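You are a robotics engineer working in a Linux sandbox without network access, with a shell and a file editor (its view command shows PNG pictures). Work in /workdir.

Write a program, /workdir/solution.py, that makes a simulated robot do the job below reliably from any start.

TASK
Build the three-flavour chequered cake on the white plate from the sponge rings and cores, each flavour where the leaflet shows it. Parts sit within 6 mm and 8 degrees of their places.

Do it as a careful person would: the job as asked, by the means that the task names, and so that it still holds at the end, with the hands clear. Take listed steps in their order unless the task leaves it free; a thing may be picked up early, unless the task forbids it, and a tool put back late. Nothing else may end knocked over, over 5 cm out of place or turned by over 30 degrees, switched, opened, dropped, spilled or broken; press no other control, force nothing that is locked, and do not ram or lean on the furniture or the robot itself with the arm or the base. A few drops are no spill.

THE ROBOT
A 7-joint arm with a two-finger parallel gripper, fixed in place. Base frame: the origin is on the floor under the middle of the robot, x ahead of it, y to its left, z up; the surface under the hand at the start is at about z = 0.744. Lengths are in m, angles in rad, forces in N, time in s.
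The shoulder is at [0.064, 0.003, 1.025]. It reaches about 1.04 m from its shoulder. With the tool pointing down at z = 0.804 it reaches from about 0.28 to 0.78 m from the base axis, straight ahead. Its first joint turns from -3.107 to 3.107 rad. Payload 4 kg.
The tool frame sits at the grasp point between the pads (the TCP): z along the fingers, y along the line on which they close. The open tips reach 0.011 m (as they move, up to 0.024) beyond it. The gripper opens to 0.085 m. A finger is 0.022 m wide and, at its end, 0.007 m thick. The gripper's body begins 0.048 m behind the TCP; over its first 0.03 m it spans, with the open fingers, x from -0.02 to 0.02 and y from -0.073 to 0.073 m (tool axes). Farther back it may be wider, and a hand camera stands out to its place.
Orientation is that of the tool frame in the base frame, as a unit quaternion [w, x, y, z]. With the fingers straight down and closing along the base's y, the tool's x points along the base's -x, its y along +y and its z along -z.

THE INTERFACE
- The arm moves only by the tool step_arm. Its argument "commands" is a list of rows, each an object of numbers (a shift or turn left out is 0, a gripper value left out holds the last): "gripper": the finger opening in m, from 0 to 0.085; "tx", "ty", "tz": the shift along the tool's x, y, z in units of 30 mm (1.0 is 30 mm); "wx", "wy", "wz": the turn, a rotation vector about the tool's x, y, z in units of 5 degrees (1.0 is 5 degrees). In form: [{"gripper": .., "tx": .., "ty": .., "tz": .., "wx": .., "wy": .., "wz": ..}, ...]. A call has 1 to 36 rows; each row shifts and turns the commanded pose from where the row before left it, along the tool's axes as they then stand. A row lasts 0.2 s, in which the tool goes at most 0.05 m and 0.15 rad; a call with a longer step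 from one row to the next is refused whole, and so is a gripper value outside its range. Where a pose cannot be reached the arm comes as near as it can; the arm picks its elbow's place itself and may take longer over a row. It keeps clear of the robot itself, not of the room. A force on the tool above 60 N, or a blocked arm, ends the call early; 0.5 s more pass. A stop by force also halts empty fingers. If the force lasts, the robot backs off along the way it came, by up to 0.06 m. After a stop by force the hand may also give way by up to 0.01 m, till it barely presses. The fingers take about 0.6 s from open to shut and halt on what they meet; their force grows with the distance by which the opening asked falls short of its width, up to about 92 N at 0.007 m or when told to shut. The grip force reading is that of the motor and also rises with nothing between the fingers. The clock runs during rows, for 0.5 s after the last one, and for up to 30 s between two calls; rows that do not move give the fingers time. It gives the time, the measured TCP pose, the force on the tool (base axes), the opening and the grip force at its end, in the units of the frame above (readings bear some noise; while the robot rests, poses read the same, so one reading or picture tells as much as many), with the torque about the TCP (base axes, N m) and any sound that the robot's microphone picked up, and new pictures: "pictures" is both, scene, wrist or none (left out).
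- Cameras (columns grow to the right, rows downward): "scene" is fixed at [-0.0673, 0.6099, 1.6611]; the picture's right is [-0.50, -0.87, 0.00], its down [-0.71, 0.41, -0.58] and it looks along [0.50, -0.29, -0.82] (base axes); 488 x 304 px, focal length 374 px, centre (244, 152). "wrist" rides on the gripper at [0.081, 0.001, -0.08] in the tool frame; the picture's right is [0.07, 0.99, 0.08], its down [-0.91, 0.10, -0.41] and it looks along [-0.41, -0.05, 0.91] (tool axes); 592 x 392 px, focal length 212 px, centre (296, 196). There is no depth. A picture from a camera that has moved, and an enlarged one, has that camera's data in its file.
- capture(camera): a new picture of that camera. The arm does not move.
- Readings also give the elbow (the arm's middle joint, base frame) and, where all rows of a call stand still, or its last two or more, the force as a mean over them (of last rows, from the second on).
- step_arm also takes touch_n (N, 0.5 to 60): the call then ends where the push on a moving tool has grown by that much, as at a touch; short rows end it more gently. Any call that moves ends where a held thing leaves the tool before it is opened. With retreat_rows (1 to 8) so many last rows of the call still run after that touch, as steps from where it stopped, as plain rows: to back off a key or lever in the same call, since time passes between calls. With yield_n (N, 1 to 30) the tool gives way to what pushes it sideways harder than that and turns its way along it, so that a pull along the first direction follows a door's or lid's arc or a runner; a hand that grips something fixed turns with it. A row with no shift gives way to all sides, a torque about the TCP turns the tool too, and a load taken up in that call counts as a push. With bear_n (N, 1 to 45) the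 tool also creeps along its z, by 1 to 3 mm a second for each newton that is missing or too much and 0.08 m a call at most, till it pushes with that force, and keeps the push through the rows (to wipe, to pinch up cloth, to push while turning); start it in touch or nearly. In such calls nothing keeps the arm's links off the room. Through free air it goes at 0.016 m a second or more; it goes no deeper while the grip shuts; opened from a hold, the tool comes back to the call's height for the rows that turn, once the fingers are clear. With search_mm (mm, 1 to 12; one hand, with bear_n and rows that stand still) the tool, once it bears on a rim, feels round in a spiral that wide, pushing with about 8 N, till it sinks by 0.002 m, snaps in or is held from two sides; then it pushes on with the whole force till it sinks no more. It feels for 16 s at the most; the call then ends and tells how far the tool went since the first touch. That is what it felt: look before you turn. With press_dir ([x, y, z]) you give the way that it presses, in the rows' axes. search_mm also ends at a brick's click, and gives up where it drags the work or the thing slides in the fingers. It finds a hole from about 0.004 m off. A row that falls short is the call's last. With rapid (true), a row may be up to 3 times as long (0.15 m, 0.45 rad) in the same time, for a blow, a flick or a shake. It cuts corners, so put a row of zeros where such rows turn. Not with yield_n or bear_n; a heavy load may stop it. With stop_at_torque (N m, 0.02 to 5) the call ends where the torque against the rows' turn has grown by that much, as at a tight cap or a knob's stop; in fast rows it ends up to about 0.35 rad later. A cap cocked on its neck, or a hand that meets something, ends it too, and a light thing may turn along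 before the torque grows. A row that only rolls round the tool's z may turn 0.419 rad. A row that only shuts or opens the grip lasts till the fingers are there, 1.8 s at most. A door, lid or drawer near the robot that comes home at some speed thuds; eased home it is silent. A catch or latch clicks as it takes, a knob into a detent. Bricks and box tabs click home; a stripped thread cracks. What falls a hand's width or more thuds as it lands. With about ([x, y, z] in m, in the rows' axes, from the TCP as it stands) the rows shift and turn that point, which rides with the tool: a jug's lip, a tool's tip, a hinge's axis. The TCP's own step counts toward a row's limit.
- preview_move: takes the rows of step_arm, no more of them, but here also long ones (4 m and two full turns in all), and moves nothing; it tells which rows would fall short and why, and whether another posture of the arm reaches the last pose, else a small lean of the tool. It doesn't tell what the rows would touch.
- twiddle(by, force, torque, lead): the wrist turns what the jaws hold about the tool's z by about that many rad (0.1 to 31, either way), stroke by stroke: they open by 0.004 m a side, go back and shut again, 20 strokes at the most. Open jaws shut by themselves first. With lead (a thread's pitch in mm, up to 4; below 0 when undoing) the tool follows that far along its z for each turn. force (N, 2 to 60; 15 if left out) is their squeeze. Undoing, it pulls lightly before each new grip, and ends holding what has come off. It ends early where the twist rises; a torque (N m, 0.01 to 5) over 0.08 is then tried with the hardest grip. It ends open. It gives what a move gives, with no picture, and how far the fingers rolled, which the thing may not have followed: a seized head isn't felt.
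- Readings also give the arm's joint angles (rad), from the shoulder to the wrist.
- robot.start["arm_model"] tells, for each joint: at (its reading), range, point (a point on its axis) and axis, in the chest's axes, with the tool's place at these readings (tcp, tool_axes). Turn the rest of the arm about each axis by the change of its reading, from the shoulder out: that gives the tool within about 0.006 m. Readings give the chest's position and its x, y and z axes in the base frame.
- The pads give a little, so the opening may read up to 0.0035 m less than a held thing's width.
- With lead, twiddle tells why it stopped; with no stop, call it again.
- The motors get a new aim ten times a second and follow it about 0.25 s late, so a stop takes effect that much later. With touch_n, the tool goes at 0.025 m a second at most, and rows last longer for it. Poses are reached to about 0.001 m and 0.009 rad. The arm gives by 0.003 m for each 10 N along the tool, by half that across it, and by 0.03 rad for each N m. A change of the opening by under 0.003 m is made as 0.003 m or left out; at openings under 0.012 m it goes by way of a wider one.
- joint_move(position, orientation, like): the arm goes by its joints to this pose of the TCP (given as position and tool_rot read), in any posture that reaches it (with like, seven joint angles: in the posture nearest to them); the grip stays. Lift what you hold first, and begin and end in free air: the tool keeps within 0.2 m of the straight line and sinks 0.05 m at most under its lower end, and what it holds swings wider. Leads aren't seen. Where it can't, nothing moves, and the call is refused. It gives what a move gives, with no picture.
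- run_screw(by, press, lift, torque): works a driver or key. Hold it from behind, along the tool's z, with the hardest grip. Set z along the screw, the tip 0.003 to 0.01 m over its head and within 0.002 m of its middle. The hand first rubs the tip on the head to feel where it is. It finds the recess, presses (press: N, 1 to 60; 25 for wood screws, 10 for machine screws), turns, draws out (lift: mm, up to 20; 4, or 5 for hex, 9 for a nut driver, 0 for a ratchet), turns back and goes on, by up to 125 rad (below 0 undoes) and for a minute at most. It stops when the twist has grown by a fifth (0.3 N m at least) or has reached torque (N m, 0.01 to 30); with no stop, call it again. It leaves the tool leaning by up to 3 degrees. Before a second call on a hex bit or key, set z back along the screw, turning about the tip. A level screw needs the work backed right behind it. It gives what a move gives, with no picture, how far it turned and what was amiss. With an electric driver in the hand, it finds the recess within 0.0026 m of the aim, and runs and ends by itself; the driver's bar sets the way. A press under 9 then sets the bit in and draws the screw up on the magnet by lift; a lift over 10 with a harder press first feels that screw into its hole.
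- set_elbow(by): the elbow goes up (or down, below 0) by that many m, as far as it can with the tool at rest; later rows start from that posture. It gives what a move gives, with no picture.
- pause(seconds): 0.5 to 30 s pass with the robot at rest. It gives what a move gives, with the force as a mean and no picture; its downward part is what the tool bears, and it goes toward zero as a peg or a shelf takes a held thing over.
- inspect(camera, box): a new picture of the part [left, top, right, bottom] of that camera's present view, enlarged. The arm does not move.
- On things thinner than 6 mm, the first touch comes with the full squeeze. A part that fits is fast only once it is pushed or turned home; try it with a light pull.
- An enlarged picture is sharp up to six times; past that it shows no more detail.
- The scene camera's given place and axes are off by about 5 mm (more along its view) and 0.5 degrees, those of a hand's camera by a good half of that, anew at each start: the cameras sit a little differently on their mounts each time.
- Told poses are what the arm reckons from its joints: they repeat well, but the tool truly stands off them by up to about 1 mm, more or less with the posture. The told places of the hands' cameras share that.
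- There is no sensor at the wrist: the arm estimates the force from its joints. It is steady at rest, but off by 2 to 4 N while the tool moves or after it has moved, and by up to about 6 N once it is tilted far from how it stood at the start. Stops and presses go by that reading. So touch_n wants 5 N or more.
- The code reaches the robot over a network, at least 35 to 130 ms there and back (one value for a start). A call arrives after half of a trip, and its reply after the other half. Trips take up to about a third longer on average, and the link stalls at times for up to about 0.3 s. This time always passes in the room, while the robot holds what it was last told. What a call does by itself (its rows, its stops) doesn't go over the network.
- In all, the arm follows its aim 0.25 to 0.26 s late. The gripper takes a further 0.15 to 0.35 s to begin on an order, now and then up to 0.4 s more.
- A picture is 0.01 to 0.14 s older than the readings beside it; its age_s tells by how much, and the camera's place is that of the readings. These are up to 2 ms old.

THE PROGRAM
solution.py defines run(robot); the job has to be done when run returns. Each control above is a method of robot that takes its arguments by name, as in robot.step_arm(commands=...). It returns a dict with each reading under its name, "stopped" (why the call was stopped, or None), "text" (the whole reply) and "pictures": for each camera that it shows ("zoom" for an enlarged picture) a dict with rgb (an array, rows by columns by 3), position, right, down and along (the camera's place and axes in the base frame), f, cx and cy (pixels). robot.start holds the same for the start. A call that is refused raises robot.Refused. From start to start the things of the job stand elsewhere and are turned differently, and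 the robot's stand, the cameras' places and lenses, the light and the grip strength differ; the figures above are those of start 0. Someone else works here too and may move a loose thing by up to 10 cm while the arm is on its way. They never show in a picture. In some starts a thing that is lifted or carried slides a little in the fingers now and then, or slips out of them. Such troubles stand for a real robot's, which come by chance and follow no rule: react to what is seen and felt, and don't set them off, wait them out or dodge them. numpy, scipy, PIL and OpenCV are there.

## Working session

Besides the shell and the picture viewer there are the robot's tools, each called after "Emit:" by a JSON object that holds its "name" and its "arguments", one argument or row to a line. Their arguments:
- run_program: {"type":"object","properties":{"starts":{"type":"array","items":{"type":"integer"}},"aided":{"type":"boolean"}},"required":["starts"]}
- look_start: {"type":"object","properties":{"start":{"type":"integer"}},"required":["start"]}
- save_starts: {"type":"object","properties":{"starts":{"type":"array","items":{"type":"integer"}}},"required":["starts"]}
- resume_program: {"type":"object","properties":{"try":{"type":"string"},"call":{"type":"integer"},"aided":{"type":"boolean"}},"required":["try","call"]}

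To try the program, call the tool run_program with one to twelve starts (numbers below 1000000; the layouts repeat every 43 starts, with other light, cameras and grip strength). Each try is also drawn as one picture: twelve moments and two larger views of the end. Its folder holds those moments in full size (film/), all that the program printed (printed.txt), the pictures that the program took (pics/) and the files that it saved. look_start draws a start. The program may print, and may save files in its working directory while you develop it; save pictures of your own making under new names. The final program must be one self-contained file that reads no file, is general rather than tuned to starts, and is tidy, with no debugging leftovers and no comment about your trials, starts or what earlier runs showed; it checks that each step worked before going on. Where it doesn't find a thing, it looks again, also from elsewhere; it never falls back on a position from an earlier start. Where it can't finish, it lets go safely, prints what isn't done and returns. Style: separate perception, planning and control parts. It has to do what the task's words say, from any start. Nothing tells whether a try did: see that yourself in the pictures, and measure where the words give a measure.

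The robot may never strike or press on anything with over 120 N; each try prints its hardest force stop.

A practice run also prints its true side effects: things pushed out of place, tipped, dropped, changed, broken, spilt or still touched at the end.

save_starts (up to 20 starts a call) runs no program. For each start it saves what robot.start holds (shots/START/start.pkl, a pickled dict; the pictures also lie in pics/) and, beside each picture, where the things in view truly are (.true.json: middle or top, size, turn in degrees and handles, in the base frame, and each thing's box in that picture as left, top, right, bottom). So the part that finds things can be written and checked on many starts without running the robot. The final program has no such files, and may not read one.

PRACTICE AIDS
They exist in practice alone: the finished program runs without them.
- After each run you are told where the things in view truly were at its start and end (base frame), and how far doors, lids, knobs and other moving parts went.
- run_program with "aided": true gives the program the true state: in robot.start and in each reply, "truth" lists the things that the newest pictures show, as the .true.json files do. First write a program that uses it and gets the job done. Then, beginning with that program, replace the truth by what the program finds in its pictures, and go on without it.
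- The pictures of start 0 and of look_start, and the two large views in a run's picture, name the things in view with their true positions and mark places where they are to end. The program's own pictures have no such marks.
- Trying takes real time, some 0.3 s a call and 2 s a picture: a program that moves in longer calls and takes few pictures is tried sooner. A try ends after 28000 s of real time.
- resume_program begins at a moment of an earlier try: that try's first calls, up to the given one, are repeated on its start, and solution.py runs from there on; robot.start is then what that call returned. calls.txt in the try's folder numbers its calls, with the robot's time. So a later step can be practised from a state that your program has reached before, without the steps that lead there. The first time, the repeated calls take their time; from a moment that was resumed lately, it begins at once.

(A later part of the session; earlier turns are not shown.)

Emit:
{"name": "run_program", "arguments": {
  "starts": [43,45,46,52,53,55,56,58],
  "aided": true
}}

```text
start 43: the program ran to its end; ended at 598 s after 386 calls; force stops 0; side effects: none; picture: runs/024_start43/film.png
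truly, at the start (base frame, m): cake plate middle [0.555, 0.298, 0.768], turned -67.0 degrees; large cocoa sponge ring middle [0.512, 0.462, 0.773], turned -126.0 degrees; small lemon sponge ring middle [0.35, 0.498, 0.773], turned -166.0 degrees; cherry sponge core middle [0.338, 0.286, 0.773], turned -62.0 degrees; large lemon sponge ring middle [0.574, 0.104, 0.773], turned 72.0 degrees; small cherry sponge ring middle [0.512, -0.043, 0.773], turned 98.0 degrees; cocoa sponge core middle [0.413, 0.338, 0.773], turned 136.0 degrees; large cherry sponge ring middle [0.414, 0.655, 0.773], turned 39.0 degrees; small cocoa sponge ring middle [0.396, -0.021, 0.773], turned -170.0 degrees; lemon sponge core middle [0.683, -0.001, 0.773], turned 122.0 degrees; olive work board middle [0.479, 0.286, 0.752], turned -80.0 degrees
truly, at the end (base frame, m): cake plate middle [0.555, 0.298, 0.768], turned -67.0 degrees; large cocoa sponge ring middle [0.555, 0.298, 0.782], turned -141.0 degrees; large lemon sponge ring middle [0.555, 0.298, 0.806], turned 52.0 degrees; large cherry sponge ring middle [0.555, 0.298, 0.83], turned -44.0 degrees; small cocoa sponge ring middle [0.555, 0.298, 0.83], turned -141.0 degrees; lemon sponge core middle [0.555, 0.299, 0.83], turned 150.0 degrees
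                                                                                                                                                                                                                                                                                                                                                                                                                                                                                                                                                                                                                                                                                                                                                                                                                                                                                                                                                                                                                                                                                                                                                                                                                                                                                                                                                                                                                                                                                                                                                                                                                                                                                                                                                                                                                                                                 
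SUM 598s cpu 52 real 544 #2 carry 0.41 d122 h63 | !144 left | !146 the cherry core is not in the fingers | !150 the cherry core is not where it was | #3 carry 0.52 d97 h88 | !226 left | !228 the lemon large ring is not in the fingers | !232 the lemon large ring is not where it was | la t18 p0 | !294 the cherry small ring is not where it was | #6 carry 0.83 d68 h113 | !398 left | !400 the cherry large ring is not in the fingers | !405 the cherry large ring is not where it was | la t32 p0 | #7 carry 0.57 d177 h112 | !494 left | !496 the cocoa small ring is not in the fingers | !509 the cocoa small ring is not where it was | The cake is built. co,le,ch,le,ch,co,ch,co,le | TRUE xy<=1.0 z<=0.7 tilt<=0

start 45: the program ran to its end; ended at 554 s after 368 calls; force stops 0; side effects: none; picture: runs/024_start45/film.png
truly, at the start (base frame, m): cake plate middle [0.741, 0.164, 0.768], turned -82.0 degrees; large cocoa sponge ring middle [0.761, -0.036, 0.773], turned 45.0 degrees; small lemon sponge ring middle [0.574, 0.08, 0.773], turned 17.0 degrees; cherry sponge core middle [0.61, -0.126, 0.773], turned -76.0 degrees; large lemon sponge ring middle [0.715, 0.353, 0.773], turned 122.0 degrees; small cherry sponge ring middle [0.531, 0.32, 0.773], turned -104.0 degrees; cocoa sponge core middle [0.555, 0.218, 0.773], turned 112.0 degrees; large cherry sponge ring middle [0.553, 0.494, 0.773], turned 107.0 degrees; small cocoa sponge ring middle [0.701, -0.188, 0.773], turned 134.0 degrees; lemon sponge core middle [0.814, -0.174, 0.773], turned 127.0 degrees; olive work board middle [0.681, 0.153, 0.752], turned -86.0 degrees
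truly, at the end (base frame, m): cake plate middle [0.741, 0.164, 0.768], turned -82.0 degrees; large cocoa sponge ring middle [0.741, 0.164, 0.781], turned 83.0 degrees; large lemon sponge ring middle [0.741, 0.164, 0.805], turned 107.0 degrees; large cherry sponge ring middle [0.742, 0.165, 0.829], turned 75.0 degrees; small cocoa sponge ring middle [0.743, 0.165, 0.829], turned 164.0 degrees; lemon sponge core middle [0.743, 0.165, 0.829], turned 153.0 degrees; olive work board middle [0.681, 0.153, 0.752], turned -86.0 degrees
                                                                                                                                                                                                                                                                                                                                                                                                                                                                                                                                                                                                                                                                                                                                                                                                                                                                                                                                                                                                                                                                                                                                                                                                                                                                                                                                                                                                                                                                                                                                                                                                                                                                                                                                                                                                                                                                                                           
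SUM 554s cpu 42 real 501 #0 carry 0.66 d88 h64 | !84 left | !86 the cocoa large ring is not in the fingers | !90 the cocoa large ring is not where it was | la t9 p5 | #1 carry 0.20 d176 h61 | !163 left | !165 the lemon small ring is not in the fingers | #4 carry 0.49 d145 h84 | !284 left | !286 the cherry small ring is not in the fingers | !290 the cherry small ring is not where it was | #6 carry 0.15 d339 h72 | !402 left | !404 the cherry large ring is not in the fingers | !408 the cherry large ring is not where it was | co t0 p15 | !529 the lemon core does not sit in its place | The cake is built. co,le,ch,le,ch,co,ch,co,le | TRUE xy<=2.2 z<=0.9 tilt<=0

start 46: the program ran to its end; ended at 494 s after 334 calls; force stops 0; side effects: none; picture: runs/024_start46/film.png
truly, at the start (base frame, m): cake plate middle [0.615, -0.075, 0.76], turned -111.0 degrees; large cherry sponge ring middle [0.54, 0.286, 0.765], turned 45.0 degrees; small lemon sponge ring middle [0.345, -0.357, 0.765], turned 27.0 degrees; cocoa sponge core middle [0.489, 0.028, 0.765], turned 9.0 degrees; large lemon sponge ring middle [0.688, 0.097, 0.765], turned -61.0 degrees; small cocoa sponge ring middle [0.525, 0.144, 0.765], turned -149.0 degrees; cherry sponge core middle [0.356, -0.163, 0.757], turned -122.0 degrees; large cocoa sponge ring middle [0.571, -0.246, 0.765], turned -134.0 degrees; small cherry sponge ring middle [0.456, -0.2, 0.765], turned 81.0 degrees; lemon sponge core middle [0.492, -0.381, 0.765], turned -170.0 degrees; olive work board middle [0.56, -0.042, 0.744], turned -107.0 degrees
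truly, at the end (base frame, m): cake plate middle [0.615, -0.075, 0.76], turned -111.0 degrees; large cherry sponge ring middle [0.617, -0.075, 0.774], turned 6.0 degrees; large lemon sponge ring middle [0.616, -0.075, 0.798], turned -77.0 degrees; large cocoa sponge ring middle [0.616, -0.075, 0.822], turned -116.0 degrees; small cherry sponge ring middle [0.616, -0.075, 0.822], turned 92.0 degrees; lemon sponge core middle [0.616, -0.074, 0.822], turned -136.0 degrees; olive work board middle [0.56, -0.042, 0.744], turned -107.0 degrees
                                                                                                                                                                                                                                                                                                                                                                                                                                                                                                                                                                                                                                                                                                                                                                                                                                                                                                                                                                                                                                                                                                                                                                                                                                                                                                                                                                                                                                                                                                                                                                                                                                                                                                                                                                                                                                                                                                                            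                           
SUM 494s cpu 40 real 464 #2 offset [3. 4.] | !158 stopped in row 7: the force on the tool changed by as much as was aske | co t34 p25 | #5 carry 0.56 d136 h87 | !261 left | !263 the cherry core is not in the fingers | !268 the cherry core is not where it was | #6 carry 0.95 d1 h112 | !341 left | !343 the cocoa large ring is not in the fingers | !348 the cocoa large ring is not where it was | #7 carry 0.91 d13 h112 | !410 left | !412 the cherry small ring is not in the fingers | !417 the cherry small ring is not where it was | sm t20 p5 | The cake is built. ch,le,co,le,co,ch,co,ch,le | TRUE xy<=2.2 z<=0.3 tilt<=0

start 52: the program ran to its end; ended at 579 s after 371 calls; force stops 0; side effects: none; picture: runs/024_start52/film.png
truly, at the start (base frame, m): cake plate middle [0.624, 0.223, 0.771], turned -86.0 degrees; large lemon sponge ring middle [0.587, 0.416, 0.776], turned -8.0 degrees; small cherry sponge ring middle [0.433, 0.324, 0.776], turned 8.0 degrees; cocoa sponge core middle [0.676, -0.084, 0.776], turned -57.0 degrees; large cherry sponge ring middle [0.672, 0.035, 0.776], turned 81.0 degrees; small cocoa sponge ring middle [0.476, 0.084, 0.776], turned -70.0 degrees; lemon sponge core middle [0.449, 0.226, 0.776], turned 123.0 degrees; large cocoa sponge ring middle [0.391, 0.565, 0.776], turned -142.0 degrees; small lemon sponge ring middle [0.587, -0.126, 0.776], turned 64.0 degrees; cherry sponge core middle [0.455, 0.168, 0.776], turned -57.0 degrees
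truly, at the end (base frame, m): cake plate middle [0.624, 0.223, 0.771], turned -86.0 degrees; large lemon sponge ring middle [0.624, 0.222, 0.785], turned -98.0 degrees; large cherry sponge ring middle [0.624, 0.222, 0.811], turned 99.0 degrees; large cocoa sponge ring middle [0.624, 0.223, 0.836], turned -180.0 degrees; small lemon sponge ring middle [0.624, 0.223, 0.836], turned 99.0 degrees; cherry sponge core middle [0.624, 0.222, 0.836], turned -60.0 degrees; olive work board middle [0.576, 0.223, 0.755], turned -76.0 degrees
                                                                                                                                                                                                                                                                                                                                                                                                                                                                                                                                                                                                                                                                                                                                                                                                                                                                                                                                                                                                                                                                                                                                                                                                                                                                                                                                                                                                                                                                                                                                                                                                                                                                                                                                                                                                                                                                                                                                   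  
SUM 579s cpu 61 real 524 #0 carry 0.50 d98 h68 | !83 left | !85 the lemon large ring is not in the fingers | !90 the lemon large ring is not where it was | la t8 p0 | #1 carry 0.25 d176 h63 | !168 left | !170 the cherry small ring is not in the fingers | !175 the cherry small ring is not where it was | #2 carry 0.29 d246 h64 | !248 left | !250 the cocoa core is not in the fingers | !255 the cocoa core is not where it was | #4 carry 0.32 d139 h80 | !384 left | !386 the cocoa small ring is not in the fingers | !391 the cocoa small ring is not where it was | The cake is built. le,ch,co,ch,co,le,co,le,ch | TRUE xy<=1.4 z<=0.6 tilt<=0

start 53: the program ran to its end; ended at 537 s after 342 calls; force stops 0; side effects: none; picture: runs/024_start53/film.png
truly, at the start (base frame, m): cake plate middle [0.679, 0.004, 0.755], turned -103.0 degrees; large lemon sponge ring middle [0.723, 0.175, 0.761], turned 155.0 degrees; small cherry sponge ring middle [0.491, 0.178, 0.761], turned -22.0 degrees; cocoa sponge core middle [0.58, 0.184, 0.761], turned 66.0 degrees; large cherry sponge ring middle [0.587, 0.38, 0.761], turned 93.0 degrees; small cocoa sponge ring middle [0.464, -0.117, 0.761], turned -75.0 degrees; lemon sponge core middle [0.616, -0.282, 0.761], turned -151.0 degrees; large cocoa sponge ring middle [0.669, -0.168, 0.761], turned 128.0 degrees; small lemon sponge ring middle [0.505, -0.327, 0.761], turned 103.0 degrees; cherry sponge core middle [0.543, -0.028, 0.761], turned 36.0 degrees; olive work board middle [0.613, 0.01, 0.74], turned -98.0 degrees; cake leaflet middle [0.928, 0.058, 0.863], turned -97.0 degrees
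truly, at the end (base frame, m): cake plate middle [0.679, 0.004, 0.755], turned -103.0 degrees; large lemon sponge ring middle [0.678, 0.004, 0.77], turned 142.0 degrees; large cherry sponge ring middle [0.679, 0.004, 0.795], turned 58.0 degrees; large cocoa sponge ring middle [0.679, 0.004, 0.82], turned 144.0 degrees; small lemon sponge ring middle [0.678, 0.004, 0.82], turned 139.0 degrees; cherry sponge core middle [0.679, 0.003, 0.82], turned 40.0 degrees; olive work board middle [0.613, 0.01, 0.74], turned -98.0 degrees
                                                                                                                                                                                                                                                                                                                                                                                                                                                                                                                                                                                                                                                                                                                                                                                                                                                                                                                                                                                                                                                                                                                                                                                                                                                                                                                                                                                                                                                                                                                                                                                                                                                                                                                                                                                                                                                                                                                           
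SUM 537s cpu 45 real 490 #0 carry 0.95 d0 h66 | !84 left | !86 the lemon large ring is not in the fingers | !91 the lemon large ring is not where it was | #1 carry 0.72 d90 h65 | !125 left | !127 the cherry small ring is not in the fingers | !132 the cherry small ring is not where it was | sm t26 p0 | #4 carry 0.81 d36 h90 | !279 left | !281 the cocoa small ring is not in the fingers | !286 the cocoa small ring is not where it was | #7 carry 0.20 d334 h73 | !439 left | !441 the lemon small ring is not in the fingers | !445 the lemon small ring is not where it was | The cake is built. le,ch,co,ch,co,le,co,le,ch | TRUE xy<=1.4 z<=0.5 tilt<=0

start 55: the program ran to its end; ended at 546 s after 365 calls; force stops 0; side effects: none; picture: runs/024_start55/film.png
truly, at the start (base frame, m): cake plate middle [0.57, 0.101, 0.761], turned -83.0 degrees; large cocoa sponge ring middle [0.589, -0.065, 0.767], turned -148.0 degrees; small lemon sponge ring middle [0.382, 0.283, 0.767], turned -45.0 degrees; cherry sponge core middle [0.621, -0.221, 0.767], turned -100.0 degrees; large lemon sponge ring middle [0.552, 0.272, 0.767], turned 69.0 degrees; small cherry sponge ring middle [0.368, -0.04, 0.767], turned 39.0 degrees; cocoa sponge core middle [0.394, 0.126, 0.767], turned 91.0 degrees; large cherry sponge ring middle [0.413, 0.482, 0.763], turned 96.0 degrees; small cocoa sponge ring middle [0.423, -0.28, 0.76], turned 22.0 degrees; lemon sponge core middle [0.523, -0.225, 0.767], turned 152.0 degrees
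truly, at the end (base frame, m): cake plate middle [0.57, 0.101, 0.761], turned -83.0 degrees; large cocoa sponge ring middle [0.57, 0.102, 0.775], turned -130.0 degrees; large lemon sponge ring middle [0.569, 0.102, 0.8], turned 19.0 degrees; large cherry sponge ring middle [0.57, 0.101, 0.825], turned 59.0 degrees; small cocoa sponge ring middle [0.569, 0.101, 0.825], turned 82.0 degrees; lemon sponge core middle [0.57, 0.102, 0.825], turned 111.0 degrees; olive work board middle [0.511, 0.105, 0.746], turned -91.0 degrees
                                                                                                                                                                                                                                                                                                                                                                                                                                                                                                                                                                                                                                                                                                                                                                                                                                                                                                                                                                                                                                                                                                                                                                                                                                                                                                                                                                                                                                                                                                                                                                                                                                                                                                                                                                                                                                                                                           
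SUM 546s cpu 40 real 490 #1 carry 0.41 d170 h64 | !111 left | !113 the lemon small ring is not in the fingers | !118 the lemon small ring is not where it was | #3 carry 0.43 d101 h85 | !222 left | !224 the lemon large ring is not in the fingers | !228 the lemon large ring is not where it was | la t18 p0 | la t11 p5 | #6 carry 0.17 d374 h69 | !369 left | !371 the cherry large ring is not in the fingers | !377 the cherry large ring is not where it was | sm t14 p0 | #8 carry 0.94 d14 h115 | !490 left | !492 the lemon core is not in the fingers | !497 the lemon core is not where it was | co t35 p15 | The cake is built. co,le,ch,le,ch,co,ch,co,le | TRUE xy<=2.2 z<=0.4 tilt<=0

start 56: the program ran to its end; ended at 551 s after 372 calls; force stops 0; side effects: none; picture: runs/024_start56/film.png
truly, at the start (base frame, m): cake plate middle [0.675, 0.091, 0.763], turned -70.0 degrees; large lemon sponge ring middle [0.641, 0.297, 0.769], turned 66.0 degrees; small cherry sponge ring middle [0.528, 0.212, 0.769], turned -145.0 degrees; cocoa sponge core middle [0.695, -0.234, 0.769], turned 94.0 degrees; large cherry sponge ring middle [0.52, 0.483, 0.765], turned -109.0 degrees; small cocoa sponge ring middle [0.563, -0.185, 0.769], turned -118.0 degrees; lemon sponge core middle [0.533, 0.119, 0.769], turned 97.0 degrees; large cocoa sponge ring middle [0.681, -0.091, 0.769], turned 147.0 degrees; small lemon sponge ring middle [0.496, -0.085, 0.769], turned -66.0 degrees; cherry sponge core middle [0.447, 0.057, 0.76], turned 152.0 degrees
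truly, at the end (base frame, m): cake plate middle [0.675, 0.091, 0.763], turned -70.0 degrees; large lemon sponge ring middle [0.675, 0.091, 0.779], turned 47.0 degrees; large cherry sponge ring middle [0.674, 0.091, 0.805], turned -135.0 degrees; large cocoa sponge ring middle [0.675, 0.09, 0.831], turned 167.0 degrees; small lemon sponge ring middle [0.675, 0.09, 0.831], turned -48.0 degrees; cherry sponge core middle [0.675, 0.09, 0.831], turned 155.0 degrees; olive work board middle [0.611, 0.101, 0.747], turned -86.0 degrees
                                                                                                                                                                                                                                                                                                                                                                                                                                                                                                                                                                                                                                                                                                                                                                                                                                                                                                                                                                                                                                                                                                                                                                                                                                                                                                                                                                                                                                                                                                                                                                                                                                                                                                                                                                                                                                                                              
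SUM 550s cpu 40 real 508 #2 offset [1. 7.] | !145 stopped in row 8: the force on the tool changed by as much as was aske | !159 the cocoa core needs another grip | la t11 p5 | #3 carry 0.87 d66 h95 | !217 left | !219 the cherry large ring is not in the fingers | !224 the cherry large ring is not where it was | la t19 p0 | #6 carry 0.62 d80 h122 | !362 left | !364 the cocoa large ring is not in the fingers | !368 the cocoa large ring is not where it was | la t5 p0 | #7 carry 0.25 d214 h80 | !459 left | !461 the lemon small ring is not in the fingers | !465 the lemon small ring is not where it was | co t24 p5 | The cake is built. le,ch,co,ch,co,le,co,le,ch | TRUE xy<=1.0 z<=0.8 tilt<=0

start 58: the program ran to its end; ended at 541 s after 350 calls; force stops 0; side effects: none; picture: runs/024_start58/film.png
truly, at the start (base frame, m): cake plate middle [0.615, 0.003, 0.754], turned -100.0 degrees; large cocoa sponge ring middle [0.533, 0.395, 0.76], turned 74.0 degrees; small lemon sponge ring middle [0.465, 0.164, 0.76], turned 107.0 degrees; cherry sponge core middle [0.424, 0.013, 0.76], turned 141.0 degrees; large lemon sponge ring middle [0.607, -0.211, 0.76], turned -29.0 degrees; small cherry sponge ring middle [0.388, -0.122, 0.76], turned -61.0 degrees; cocoa sponge core middle [0.428, 0.078, 0.76], turned -151.0 degrees; large cherry sponge ring middle [0.67, 0.212, 0.76], turned 98.0 degrees; small cocoa sponge ring middle [0.446, -0.321, 0.76], turned -58.0 degrees; lemon sponge core middle [0.662, -0.369, 0.751], turned 178.0 degrees
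truly, at the end (base frame, m): cake plate middle [0.615, 0.003, 0.754], turned -100.0 degrees; large cocoa sponge ring middle [0.616, 0.002, 0.768], turned 34.0 degrees; large lemon sponge ring middle [0.615, 0.003, 0.792], turned -8.0 degrees; large cherry sponge ring middle [0.614, 0.002, 0.816], turned 80.0 degrees; small cocoa sponge ring middle [0.615, 0.002, 0.816], turned -48.0 degrees; lemon sponge core middle [0.616, 0.002, 0.816], turned -149.0 degrees; olive work board middle [0.559, 0.041, 0.739], turned -98.0 degrees
                                                                                                                                                                                                                                                                                                                                                                                                                                                                                                                                                                                                                                                                                                                                                                                                                                                                                                                                                                                                                                                                                                                                                                                                                                                                                                                                                                                                                                                                                                                                                                                                                                                                                                                                                                                                                                                                                                                                    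                          
SUM 541s cpu 46 real 502 #1 carry 0.42 d123 h64 | !141 left | !143 the lemon small ring is not in the fingers | !147 the lemon small ring is not where it was | sm t9 p0 | #2 carry 0.61 d84 h65 | !220 left | !221 the cherry core is not in the fingers | #5 carry 0.24 d164 h71 | !339 left | !341 the cocoa core is not in the fingers | !346 the cocoa core is not where it was | #7 carry 0.95 d13 h112 | !454 left | !456 the cocoa small ring is not in the fingers | !461 the cocoa small ring is not where it was | sm t22 p0 | co t35 p35 | The cake is built. co,le,ch,le,ch,co,ch,co,le | TRUE xy<=1.4 z<=0.0 tilt<=180
```

```bash
cd /workdir && ./mk.sh && wc -l solution.py && python3 -m pyflakes solution.py; awk 'length>100' solution.py | head; cat mk.sh; sed -n 1,420p solution.py
```

```text
1727 solution.py
1727 solution.py
#!/bin/sh
# mk.sh            -> final program;  mk.sh debug [extra files] -> with the debugging wrapper
cd /workdir
if [ "$1" = debug ]; then shift; cat src/[a-h]_*.py "$@" src/z_debug.py > solution.py; else cat src/[a-h]_*.py > solution.py; fi
python3 -m py_compile solution.py && python3 -m pyflakes solution.py 2>/dev/null; awk 'length>100{print FILENAME": "FNR}' src/[a-h]_*.py; wc -l solution.py
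"""Builds the three-flavour chequered cake on the white plate, as the leaflet shows it.

The file has five parts: geometry, perception (pictures to poses and flavours), planning
(poses to grasps), control (grasps to rows for the arm) and the job that ties them together.
Lengths are in metres and angles in radians, in the robot's base frame.
"""
from contextlib import suppress
from copy import copy
from dataclasses import dataclass, field, replace
from itertools import product
from typing import NamedTuple

import cv2
import numpy as np
from scipy.optimize import linear_sum_assignment
from scipy.spatial.transform import Rotation

# ======================================================================================
# Geometry
# ======================================================================================

UP = np.array([0.0, 0.0, 1.0])
KINDS = ("large ring", "small ring", "core")
FLAVOURS = ("cocoa", "lemon", "cherry")

# Outer radius, inner radius and height at scale 1. The plate's figures are those of its rim.
SHAPES = {
    "large ring": (0.069, 0.0461, 0.025),
    "small ring": (0.0452, 0.0231, 0.025),
    "core": (0.02215, 0.0, 0.025),
    "plate": (0.0863, 0.0, 0.003),
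}
CHAMFER = 0.0013
RIM_OVER_BOARD = 0.013
RIM_OVER_PLATE_FLOOR = 0.004
BOARD_THICKNESS = 0.0175
COUNTER_LEVEL = 0.744  # a first guess only


def unit(vectors):
    return vectors / np.maximum(np.linalg.norm(vectors, axis=-1, keepdims=True), 1e-12)


def turn(rotation_vector):
    return Rotation.from_rotvec(rotation_vector).as_matrix()


def turn_vector(matrix):
    return Rotation.from_matrix(matrix).as_rotvec()


def angle(a, b):
    return float(np.arccos(np.clip(a @ b, -1, 1)))


def swing(a, b):
    """The rotation vector that takes direction a to direction b by the shortest way."""
    return unit(np.cross(a, b)) * angle(a, b)


def level_direction(heading):
    return np.array([np.cos(heading), np.sin(heading), 0.0])


def level_distance(a, b):
    return float(np.linalg.norm((a - b)[:2]))


def tip_length(opening):
    """How far the fingertips reach beyond the TCP; they swing on an arc as the jaws move."""
    return np.sqrt(0.0572 ** 2 - (opening / 2 - 0.005) ** 2) - 0.0327


class Pose(NamedTuple):
    """A pose of the tool; the columns of `axes` are its x, y and z."""
    position: np.ndarray
    axes: np.ndarray

    def shifted(self, shift):
        return Pose(self.position + shift, self.axes)

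    def to_base(self, points):
        return self.position + points @ self.axes.T

    def inverse(self):
        return Pose(-self.position @ self.axes, self.axes.T)


@dataclass(eq=False)
class Body:
    """A ring, a core or the plate's rim, and what a picture told about it."""
    kind: str
    centre: np.ndarray
    scale: float = 1.0
    axis: np.ndarray = field(default_factory=UP.copy)
    support: float = 0.0
    colour: np.ndarray = None
    flavour: str = None

    @property
    def name(self):
        return self.kind, self.flavour

    @property
    def radius(self):
        return SHAPES[self.kind][0] * self.scale

    @property
    def hole(self):
        return SHAPES[self.kind][1] * self.scale

    @property
    def height(self):
        return SHAPES[self.kind][2] * self.scale

    @property
    def tilt(self):
        return float(np.arccos(min(1.0, abs(self.axis[2]))))

    def shifted(self, shift):
        return replace(self, centre=self.centre + shift)

    def carried(self, pose):
        return replace(self, centre=pose.to_base(self.centre), axis=pose.axes @ self.axis)

    def distance(self, points):
        """The distance of points from the surface, below zero inside."""
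        offset = points - self.centre
        along = offset @ self.axis
        across = np.sqrt(np.maximum((offset ** 2).sum(-1) - along ** 2, 0))
        radial = across - self.radius
        if self.hole:
            radial = np.maximum(radial, self.hole - across)
        if self.kind == "plate":  # its floor lies lower than its rim
            along = along + (RIM_OVER_PLATE_FLOOR + self.height / 2) * (across < 0.7 * self.radius)
        axial = np.abs(along) - self.height / 2
        outside = np.hypot(np.maximum(radial, 0), np.maximum(axial, 0))
        return outside + np.minimum(np.maximum(radial, axial), 0)


# ======================================================================================
# Perception
# ======================================================================================

class View:
    """A picture of the wrist camera, with a mask of what the hand hides in it."""

    def __init__(self, picture, tool, opening, mount_error):
        self.rgb = picture["rgb"].astype(np.float32)
        self.eye = np.array(picture["position"], float)
        self.axes = np.array([picture["right"], picture["down"], picture["along"]], float)
        self.focal = picture["f"]
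        self.middle = np.array([picture["cx"], picture["cy"]]) - 0.5
        self.tool = tool
        self.correct(mount_error)
        self.clear = np.zeros(self.rgb.shape[:2], np.uint8)
        self.clear[2:-2, 2:-2] = 1
        self._hide_hand(opening)

    def correct(self, error):
        """Shifts and turns the camera by six numbers, given in its own axes."""
        self.eye = self.eye + error[:3] @ self.axes
        self.axes = turn(-error[3:]) @ self.axes

    def project(self, points):
        local = (points - self.eye) @ self.axes.T
        return self.middle + self.focal * local[..., :2] / np.maximum(local[..., 2:], 1e-3)

    def sample(self, pixels):
        """The colours at a two-dimensional array of pixel positions."""
        return cv2.remap(self.rgb, pixels.astype(np.float32), None, cv2.INTER_LINEAR,
                         borderMode=cv2.BORDER_REPLICATE)

    def shows(self, pixels):
        limit = np.array(self.clear.shape[::-1]) - 1
        index = np.clip(np.rint(pixels), 0, limit).astype(int)
        return self.clear[index[..., 1], index[..., 0]] > 0

    def without(self, bodies):
        """This view with some bodies masked out, to measure what lies behind them."""
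        view = copy(self)
        view.clear = self.clear.copy()
        for body in bodies:
            frame = facing_frame(body, self.eye)
            covered = self._hull(np.vstack([circle(body, frame, body.radius + 0.002, side)
                                            for side in (1, -1)]))
            if body.hole:
                top, bottom = (self._hull(circle(body, frame, body.hole - 0.002, side))
                               for side in (1, -1))
                covered &= ~(top & bottom)
            view.clear[covered] = 0
        return view

    def _hide_hand(self, opening):
        pad, tip = opening / 2, tip_length(opening)
        # Cuts through a finger: half width along x, inner and outer y, and z.
        fingertip = [(0.013, pad - 0.003, pad + 0.009, tip + 0.002),
                     (0.013, pad - 0.002, pad + 0.016, tip - 0.012),
                     (0.013, pad - 0.002, pad + 0.016, tip - 0.04)]
        linkage = [(0.021, pad + 0.001, pad + 0.033, tip - 0.038),
                   (0.022, 0.005, 0.078, -0.07), (0.022, 0.005, 0.078, -0.085)]
        palm = [(0.038, 0.0, 0.04, -0.068), (0.038, 0.0, 0.04, -0.085)]
        for cuts, side in product((fingertip, linkage, palm), (1, -1)):
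            corners = np.array([(sign * x, side * y, z) for x, *ys, z in cuts
                                for y in ys for sign in (1, -1)])
            self.clear[self._hull(self.tool.to_base(corners))] = 0

    def _hull(self, points):
        pixels = np.clip(np.rint(self.project(points)), -5000, 5000).astype(np.int32)
        return cv2.fillConvexPoly(np.zeros_like(self.clear), cv2.convexHull(pixels), 1) > 0


# ---- Fitting a body's outline to the edges in a picture -------------------------------

ROUND = np.linspace(0, 2 * np.pi, 60, endpoint=False)
COS, SIN = np.cos(ROUND), np.sin(ROUND)
CLEAR_EDGE = 0.03  # relative change of colour per pixel


def facing_frame(body, eye):
    """Rows x, y, z of the body's frame in which the eye lies at y = 0 and x, z > 0."""
    sight = eye - body.centre
    z = body.axis if sight @ body.axis > 0 else -body.axis
    y = unit(np.cross(z, sight + [1e-7, 2e-7, 0]))
    return np.array([np.cross(y, z), y, z])


def circle(body, frame, radius, side):
    """Points round the face that is turned to the eye (side 1) or away from it (-1)."""
    local = np.c_[radius * COS, radius * SIN, np.full_like(COS, side * body.height / 2)]
    return body.centre + local @ frame


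def outline(body, eye):
    """Points on the edges that the eye sees, their directions, and how sharp they are."""
    frame = facing_frame(body, eye)
    out, _, over = frame @ (eye - body.centre)
    half, chamfer = body.height / 2, CHAMFER * body.scale
    tangents = np.c_[-SIN, COS, 0 * COS]
    pieces = []
    for radius, outward in [(body.radius, 1), (body.hole, -1)][:2 if body.hole else 1]:
        facing = outward * (out * COS - radius)
        wall_seen = facing > 0
        flat_sight = np.abs(facing) > over - half
        for side in (1, -1):
            # The slope of the line of sight decides which border of the chamfer shows.
            crease = wall_seen & (side > 0)
            inset = chamfer * (flat_sight & ~crease)
            r, z = radius - outward * inset, side * (half - chamfer + inset)
            seen = wall_seen | (side > 0)
            if body.kind == "plate":
                seen &= ~crease
            if side < 0 and outward < 0:
                share = body.height / (over + half)
                seen &= np.hypot(r * COS + share * (out - r * COS), (1 - share) * r * SIN) < radius
            sharpness = np.where(crease, 0.4, 1.0)
            pieces.append(np.c_[r * COS, r * SIN, z, tangents, sharpness][seen])
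    if out > 1.5 * body.radius and body.kind != "plate":
        x = body.radius ** 2 / out
        y = np.sqrt(body.radius ** 2 - x ** 2)
        pieces.append([(x, side * y, z * half, 0, 0, 1, 1)
                       for side in (1, -1) for z in (-0.6, -0.2, 0.2, 0.6)])
    table = np.vstack(pieces)
    return body.centre + table[:, :3] @ frame, table[:, 3:6] @ frame, table[:, 6]


class Edges(NamedTuple):
    """The edges that were found beside a body's outline."""
    points: np.ndarray    # on the body
    slopes: np.ndarray    # pixels across the outline for each metre that a point shifts
    offsets: np.ndarray   # pixels from the outline to the edge
    weights: np.ndarray
    extent: float         # how much of the outline shows
    support: float        # the share of that which lies on a clear edge


def in_sight(points, eye, others):
    """Which points no other body hides from the eye."""
    rays = points[:, None] + np.geomspace(0.003, 0.1, 14)[:, None] * unit(eye - points)[:, None]
    free = np.ones(len(points), bool)
    for other in others:
        free &= other.distance(rays).min(1) > -0.0005
    return free


def find_edges(view, body, reach, others=()):
    """Looks for the strongest edge within `reach` pixels of each point of the outline."""
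    points, tangents, sharpness = outline(body, view.eye)
    pixels = view.project(points)
    shown = view.shows(pixels)
    if others:
        shown &= in_sight(points, view.eye, others)
    if shown.sum() < 8:
        return Edges(points[:0], points[:0], sharpness[:0], sharpness[:0], 0.0, 0.0)
    points, tangents, sharpness, pixels = (a[shown] for a in (points, tangents, sharpness, pixels))
    along = unit(view.project(points + 1e-4 * tangents) - pixels)
    across = along[:, ::-1] * [1, -1]

    steps = np.arange(-reach - 1.5, reach + 1.6, 0.5)
    lines = pixels[:, None] + steps[:, None] * across[:, None]
    colours = sum(view.sample(lines + k * along[:, None]) for k in (-1.5, 0, 1.5)) / 3
    change = (colours[:, 4:] + colours[:, 3:-1] - colours[:, 1:-3] - colours[:, :-4]) / 3
    mean = cv2.blur(colours, (9, 1))[:, 2:-2] + 12
    # Shadows and grain change the brightness only, so that counts less than a change of hue.
    brightness = np.linalg.norm(mean, axis=2)
    shading = (change * mean).sum(2) / brightness
    strength = np.sqrt(np.maximum((change ** 2).sum(2) - 0.88 * shading ** 2, 0))
    strength /= brightness.mean(1, keepdims=True)

    before, here, after = strength[:, :-2], strength[:, 1:-1], strength[:, 2:]
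    steps = steps[3:-3]
    peaks = here * ((here >= before) & (here > after) & view.shows(lines[:, 3:-3]))
    best = np.argmax(np.sqrt(peaks) * np.exp(-0.5 * (steps / reach) ** 2), axis=1)
    at = np.arange(len(best)), best
    bend = np.maximum(2 * here[at] - before[at] - after[at], 1e-6)
    offsets = steps[best] + np.clip(0.25 * (after[at] - before[at]) / bend, -0.25, 0.25)
    weights = sharpness * np.minimum(peaks[at] / CLEAR_EDGE, 1) ** 2

    depth = (points - view.eye) @ view.axes[2]
    radial = (across * (pixels - view.middle)).sum(1)
    slopes = np.c_[view.focal * across, -radial] @ view.axes / depth[:, None]
    leeway = np.maximum(1.0, 0.0008 * view.focal / depth)
    support = (weights * np.exp(-(offsets / leeway) ** 2)).sum() / sharpness.sum()
    return Edges(points, slopes, offsets, weights, sharpness.sum(), support)


def joint_support(found):
    """The support of several outlines together; a short stretch alone proves little."""
    extent = sum(edges.extent for edges in found)
    return float(sum(edges.extent * edges.support for edges in found) / max(extent, 20))


def body_slopes(body, edges):
    """How the outline's pixels follow a shift and a turn of the body."""
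    return np.c_[edges.slopes, np.cross(edges.points - body.centre, edges.slopes)]


def robust_step(slopes, found, reach, drift, slack):
    """A least-squares step that discounts outliers and holds `drift` within about `slack`."""
    slopes = np.vstack(slopes)
    offsets = np.concatenate([edges.offsets for edges in found])
    weights = np.concatenate([edges.weights for edges in found])
    step, stiffness = np.zeros(len(slack)), 1 / np.square(slack)
    for spread in (1.5 * reach, 0.75 * reach, 0.5 * reach):
        trust = weights / (1 + ((offsets - slopes @ step) / spread) ** 2) ** 2
        step = np.linalg.solve(slopes.T @ (slopes * trust[:, None]) + np.diag(stiffness),
                               slopes.T @ (trust * offsets) - stiffness * drift)
    return step


def fit(views, guess, others, reaches, rise, tilt):
    """Moves a body onto its edges; `rise` and `tilt` tell how unsure its height and tilt are."""
    body, slack = guess, [0.02, 0.02, rise, tilt, tilt, tilt]
    for reach in reaches:
        found = [find_edges(view, body, reach, others) for view in views]
        drift = np.r_[body.centre - guess.centre, swing(guess.axis, body.axis)]
        step = robust_step([body_slopes(body, edges) for edges in found], found, reach, drift,
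                           slack)
        body = replace(body, centre=body.centre + step[:3], axis=turn(step[3:]) @ body.axis)
    return replace(body, support=joint_support([find_edges(view, body, 3, others)
                                                for view in views]))


def fit_stack(views, bodies, shift):
    """Slides a stack of bodies, as one, onto its edges. Gives its shift and the support."""
    for reach in (8, 5, 3, 3):
        moved = [body.shifted(shift) for body in bodies]
        found = [find_edges(view, body, reach, [other for other in moved if other is not body])
                 for view, body in product(views, moved)]
        shift = shift + robust_step([edges.slopes for edges in found], found, reach, np.zeros(3),
                                    [0.01, 0.01, 1e-6])
    return shift, joint_support(found)


def calibrate(views, bodies):
    """Fits the bodies, their common scale and the camera's mount to all views at once.

    The bodies and views are changed in place; the change of the mount is returned.
    """
    slack = np.concatenate([[0.05], [0.003] * 3, [0.006] * 3]
                           + [[0.02] * 3 + [0.3] * 3] * len(bodies)
                           + [[0.0003] * 3 + [0.0007] * 3] * len(views))
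    total = np.zeros(len(slack))
    blocks = [slice(start, start + 6) for start in range(1, len(slack), 6)]
    mount, of_body, of_view = blocks[0], blocks[1:1 + len(bodies)], blocks[1 + len(bodies):]
    for index, reach in enumerate((7, 6, 5, 4, 3, 3, 3, 2, 2)):
        tables, found = [], []
        for (body, body_block), (view, view_block) in product(zip(bodies, of_body),
                                                              zip(views, of_view)):
            edges = find_edges(view, body, reach)
            if index > 3 and edges.support < 0.4:
                continue  # the body stood elsewhere when this picture was taken
            slopes = np.zeros((len(edges.points), len(slack)))
            slopes[:, 0] = (edges.slopes * (edges.points - body.centre)).sum(1)
            slopes[:, body_block] = body_slopes(body, edges)
            slopes[:, mount] = slopes[:, view_block] = -np.c_[
                edges.slopes @ view.axes.T,
                np.cross(edges.points - view.eye, edges.slopes) @ view.axes.T]
            tables.append(slopes)
            found.append(edges)
        if not found:
            break
        step = robust_step(tables, found, reach, total, slack)
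        total += step
        for body, block in zip(bodies, of_body):
            body.scale *= 1 + step[0]
            body.centre = body.centre + step[block][:3]
            body.axis = turn(step[block][3:]) @ body.axis
        for view, block in zip(views, of_view):
            view.correct(step[mount] + step[block])
    return total[mount]


# ---- Finding the plate and the parts --------------------------------------------------

WORK_AREA = np.array([[0.2, -0.8], [1.0, 0.85]])
MAP_CELL = 0.0016
WELL_SUPPORTED = 0.5
NO_TILT = 0.001
python3.13: No module named pyflakes
```

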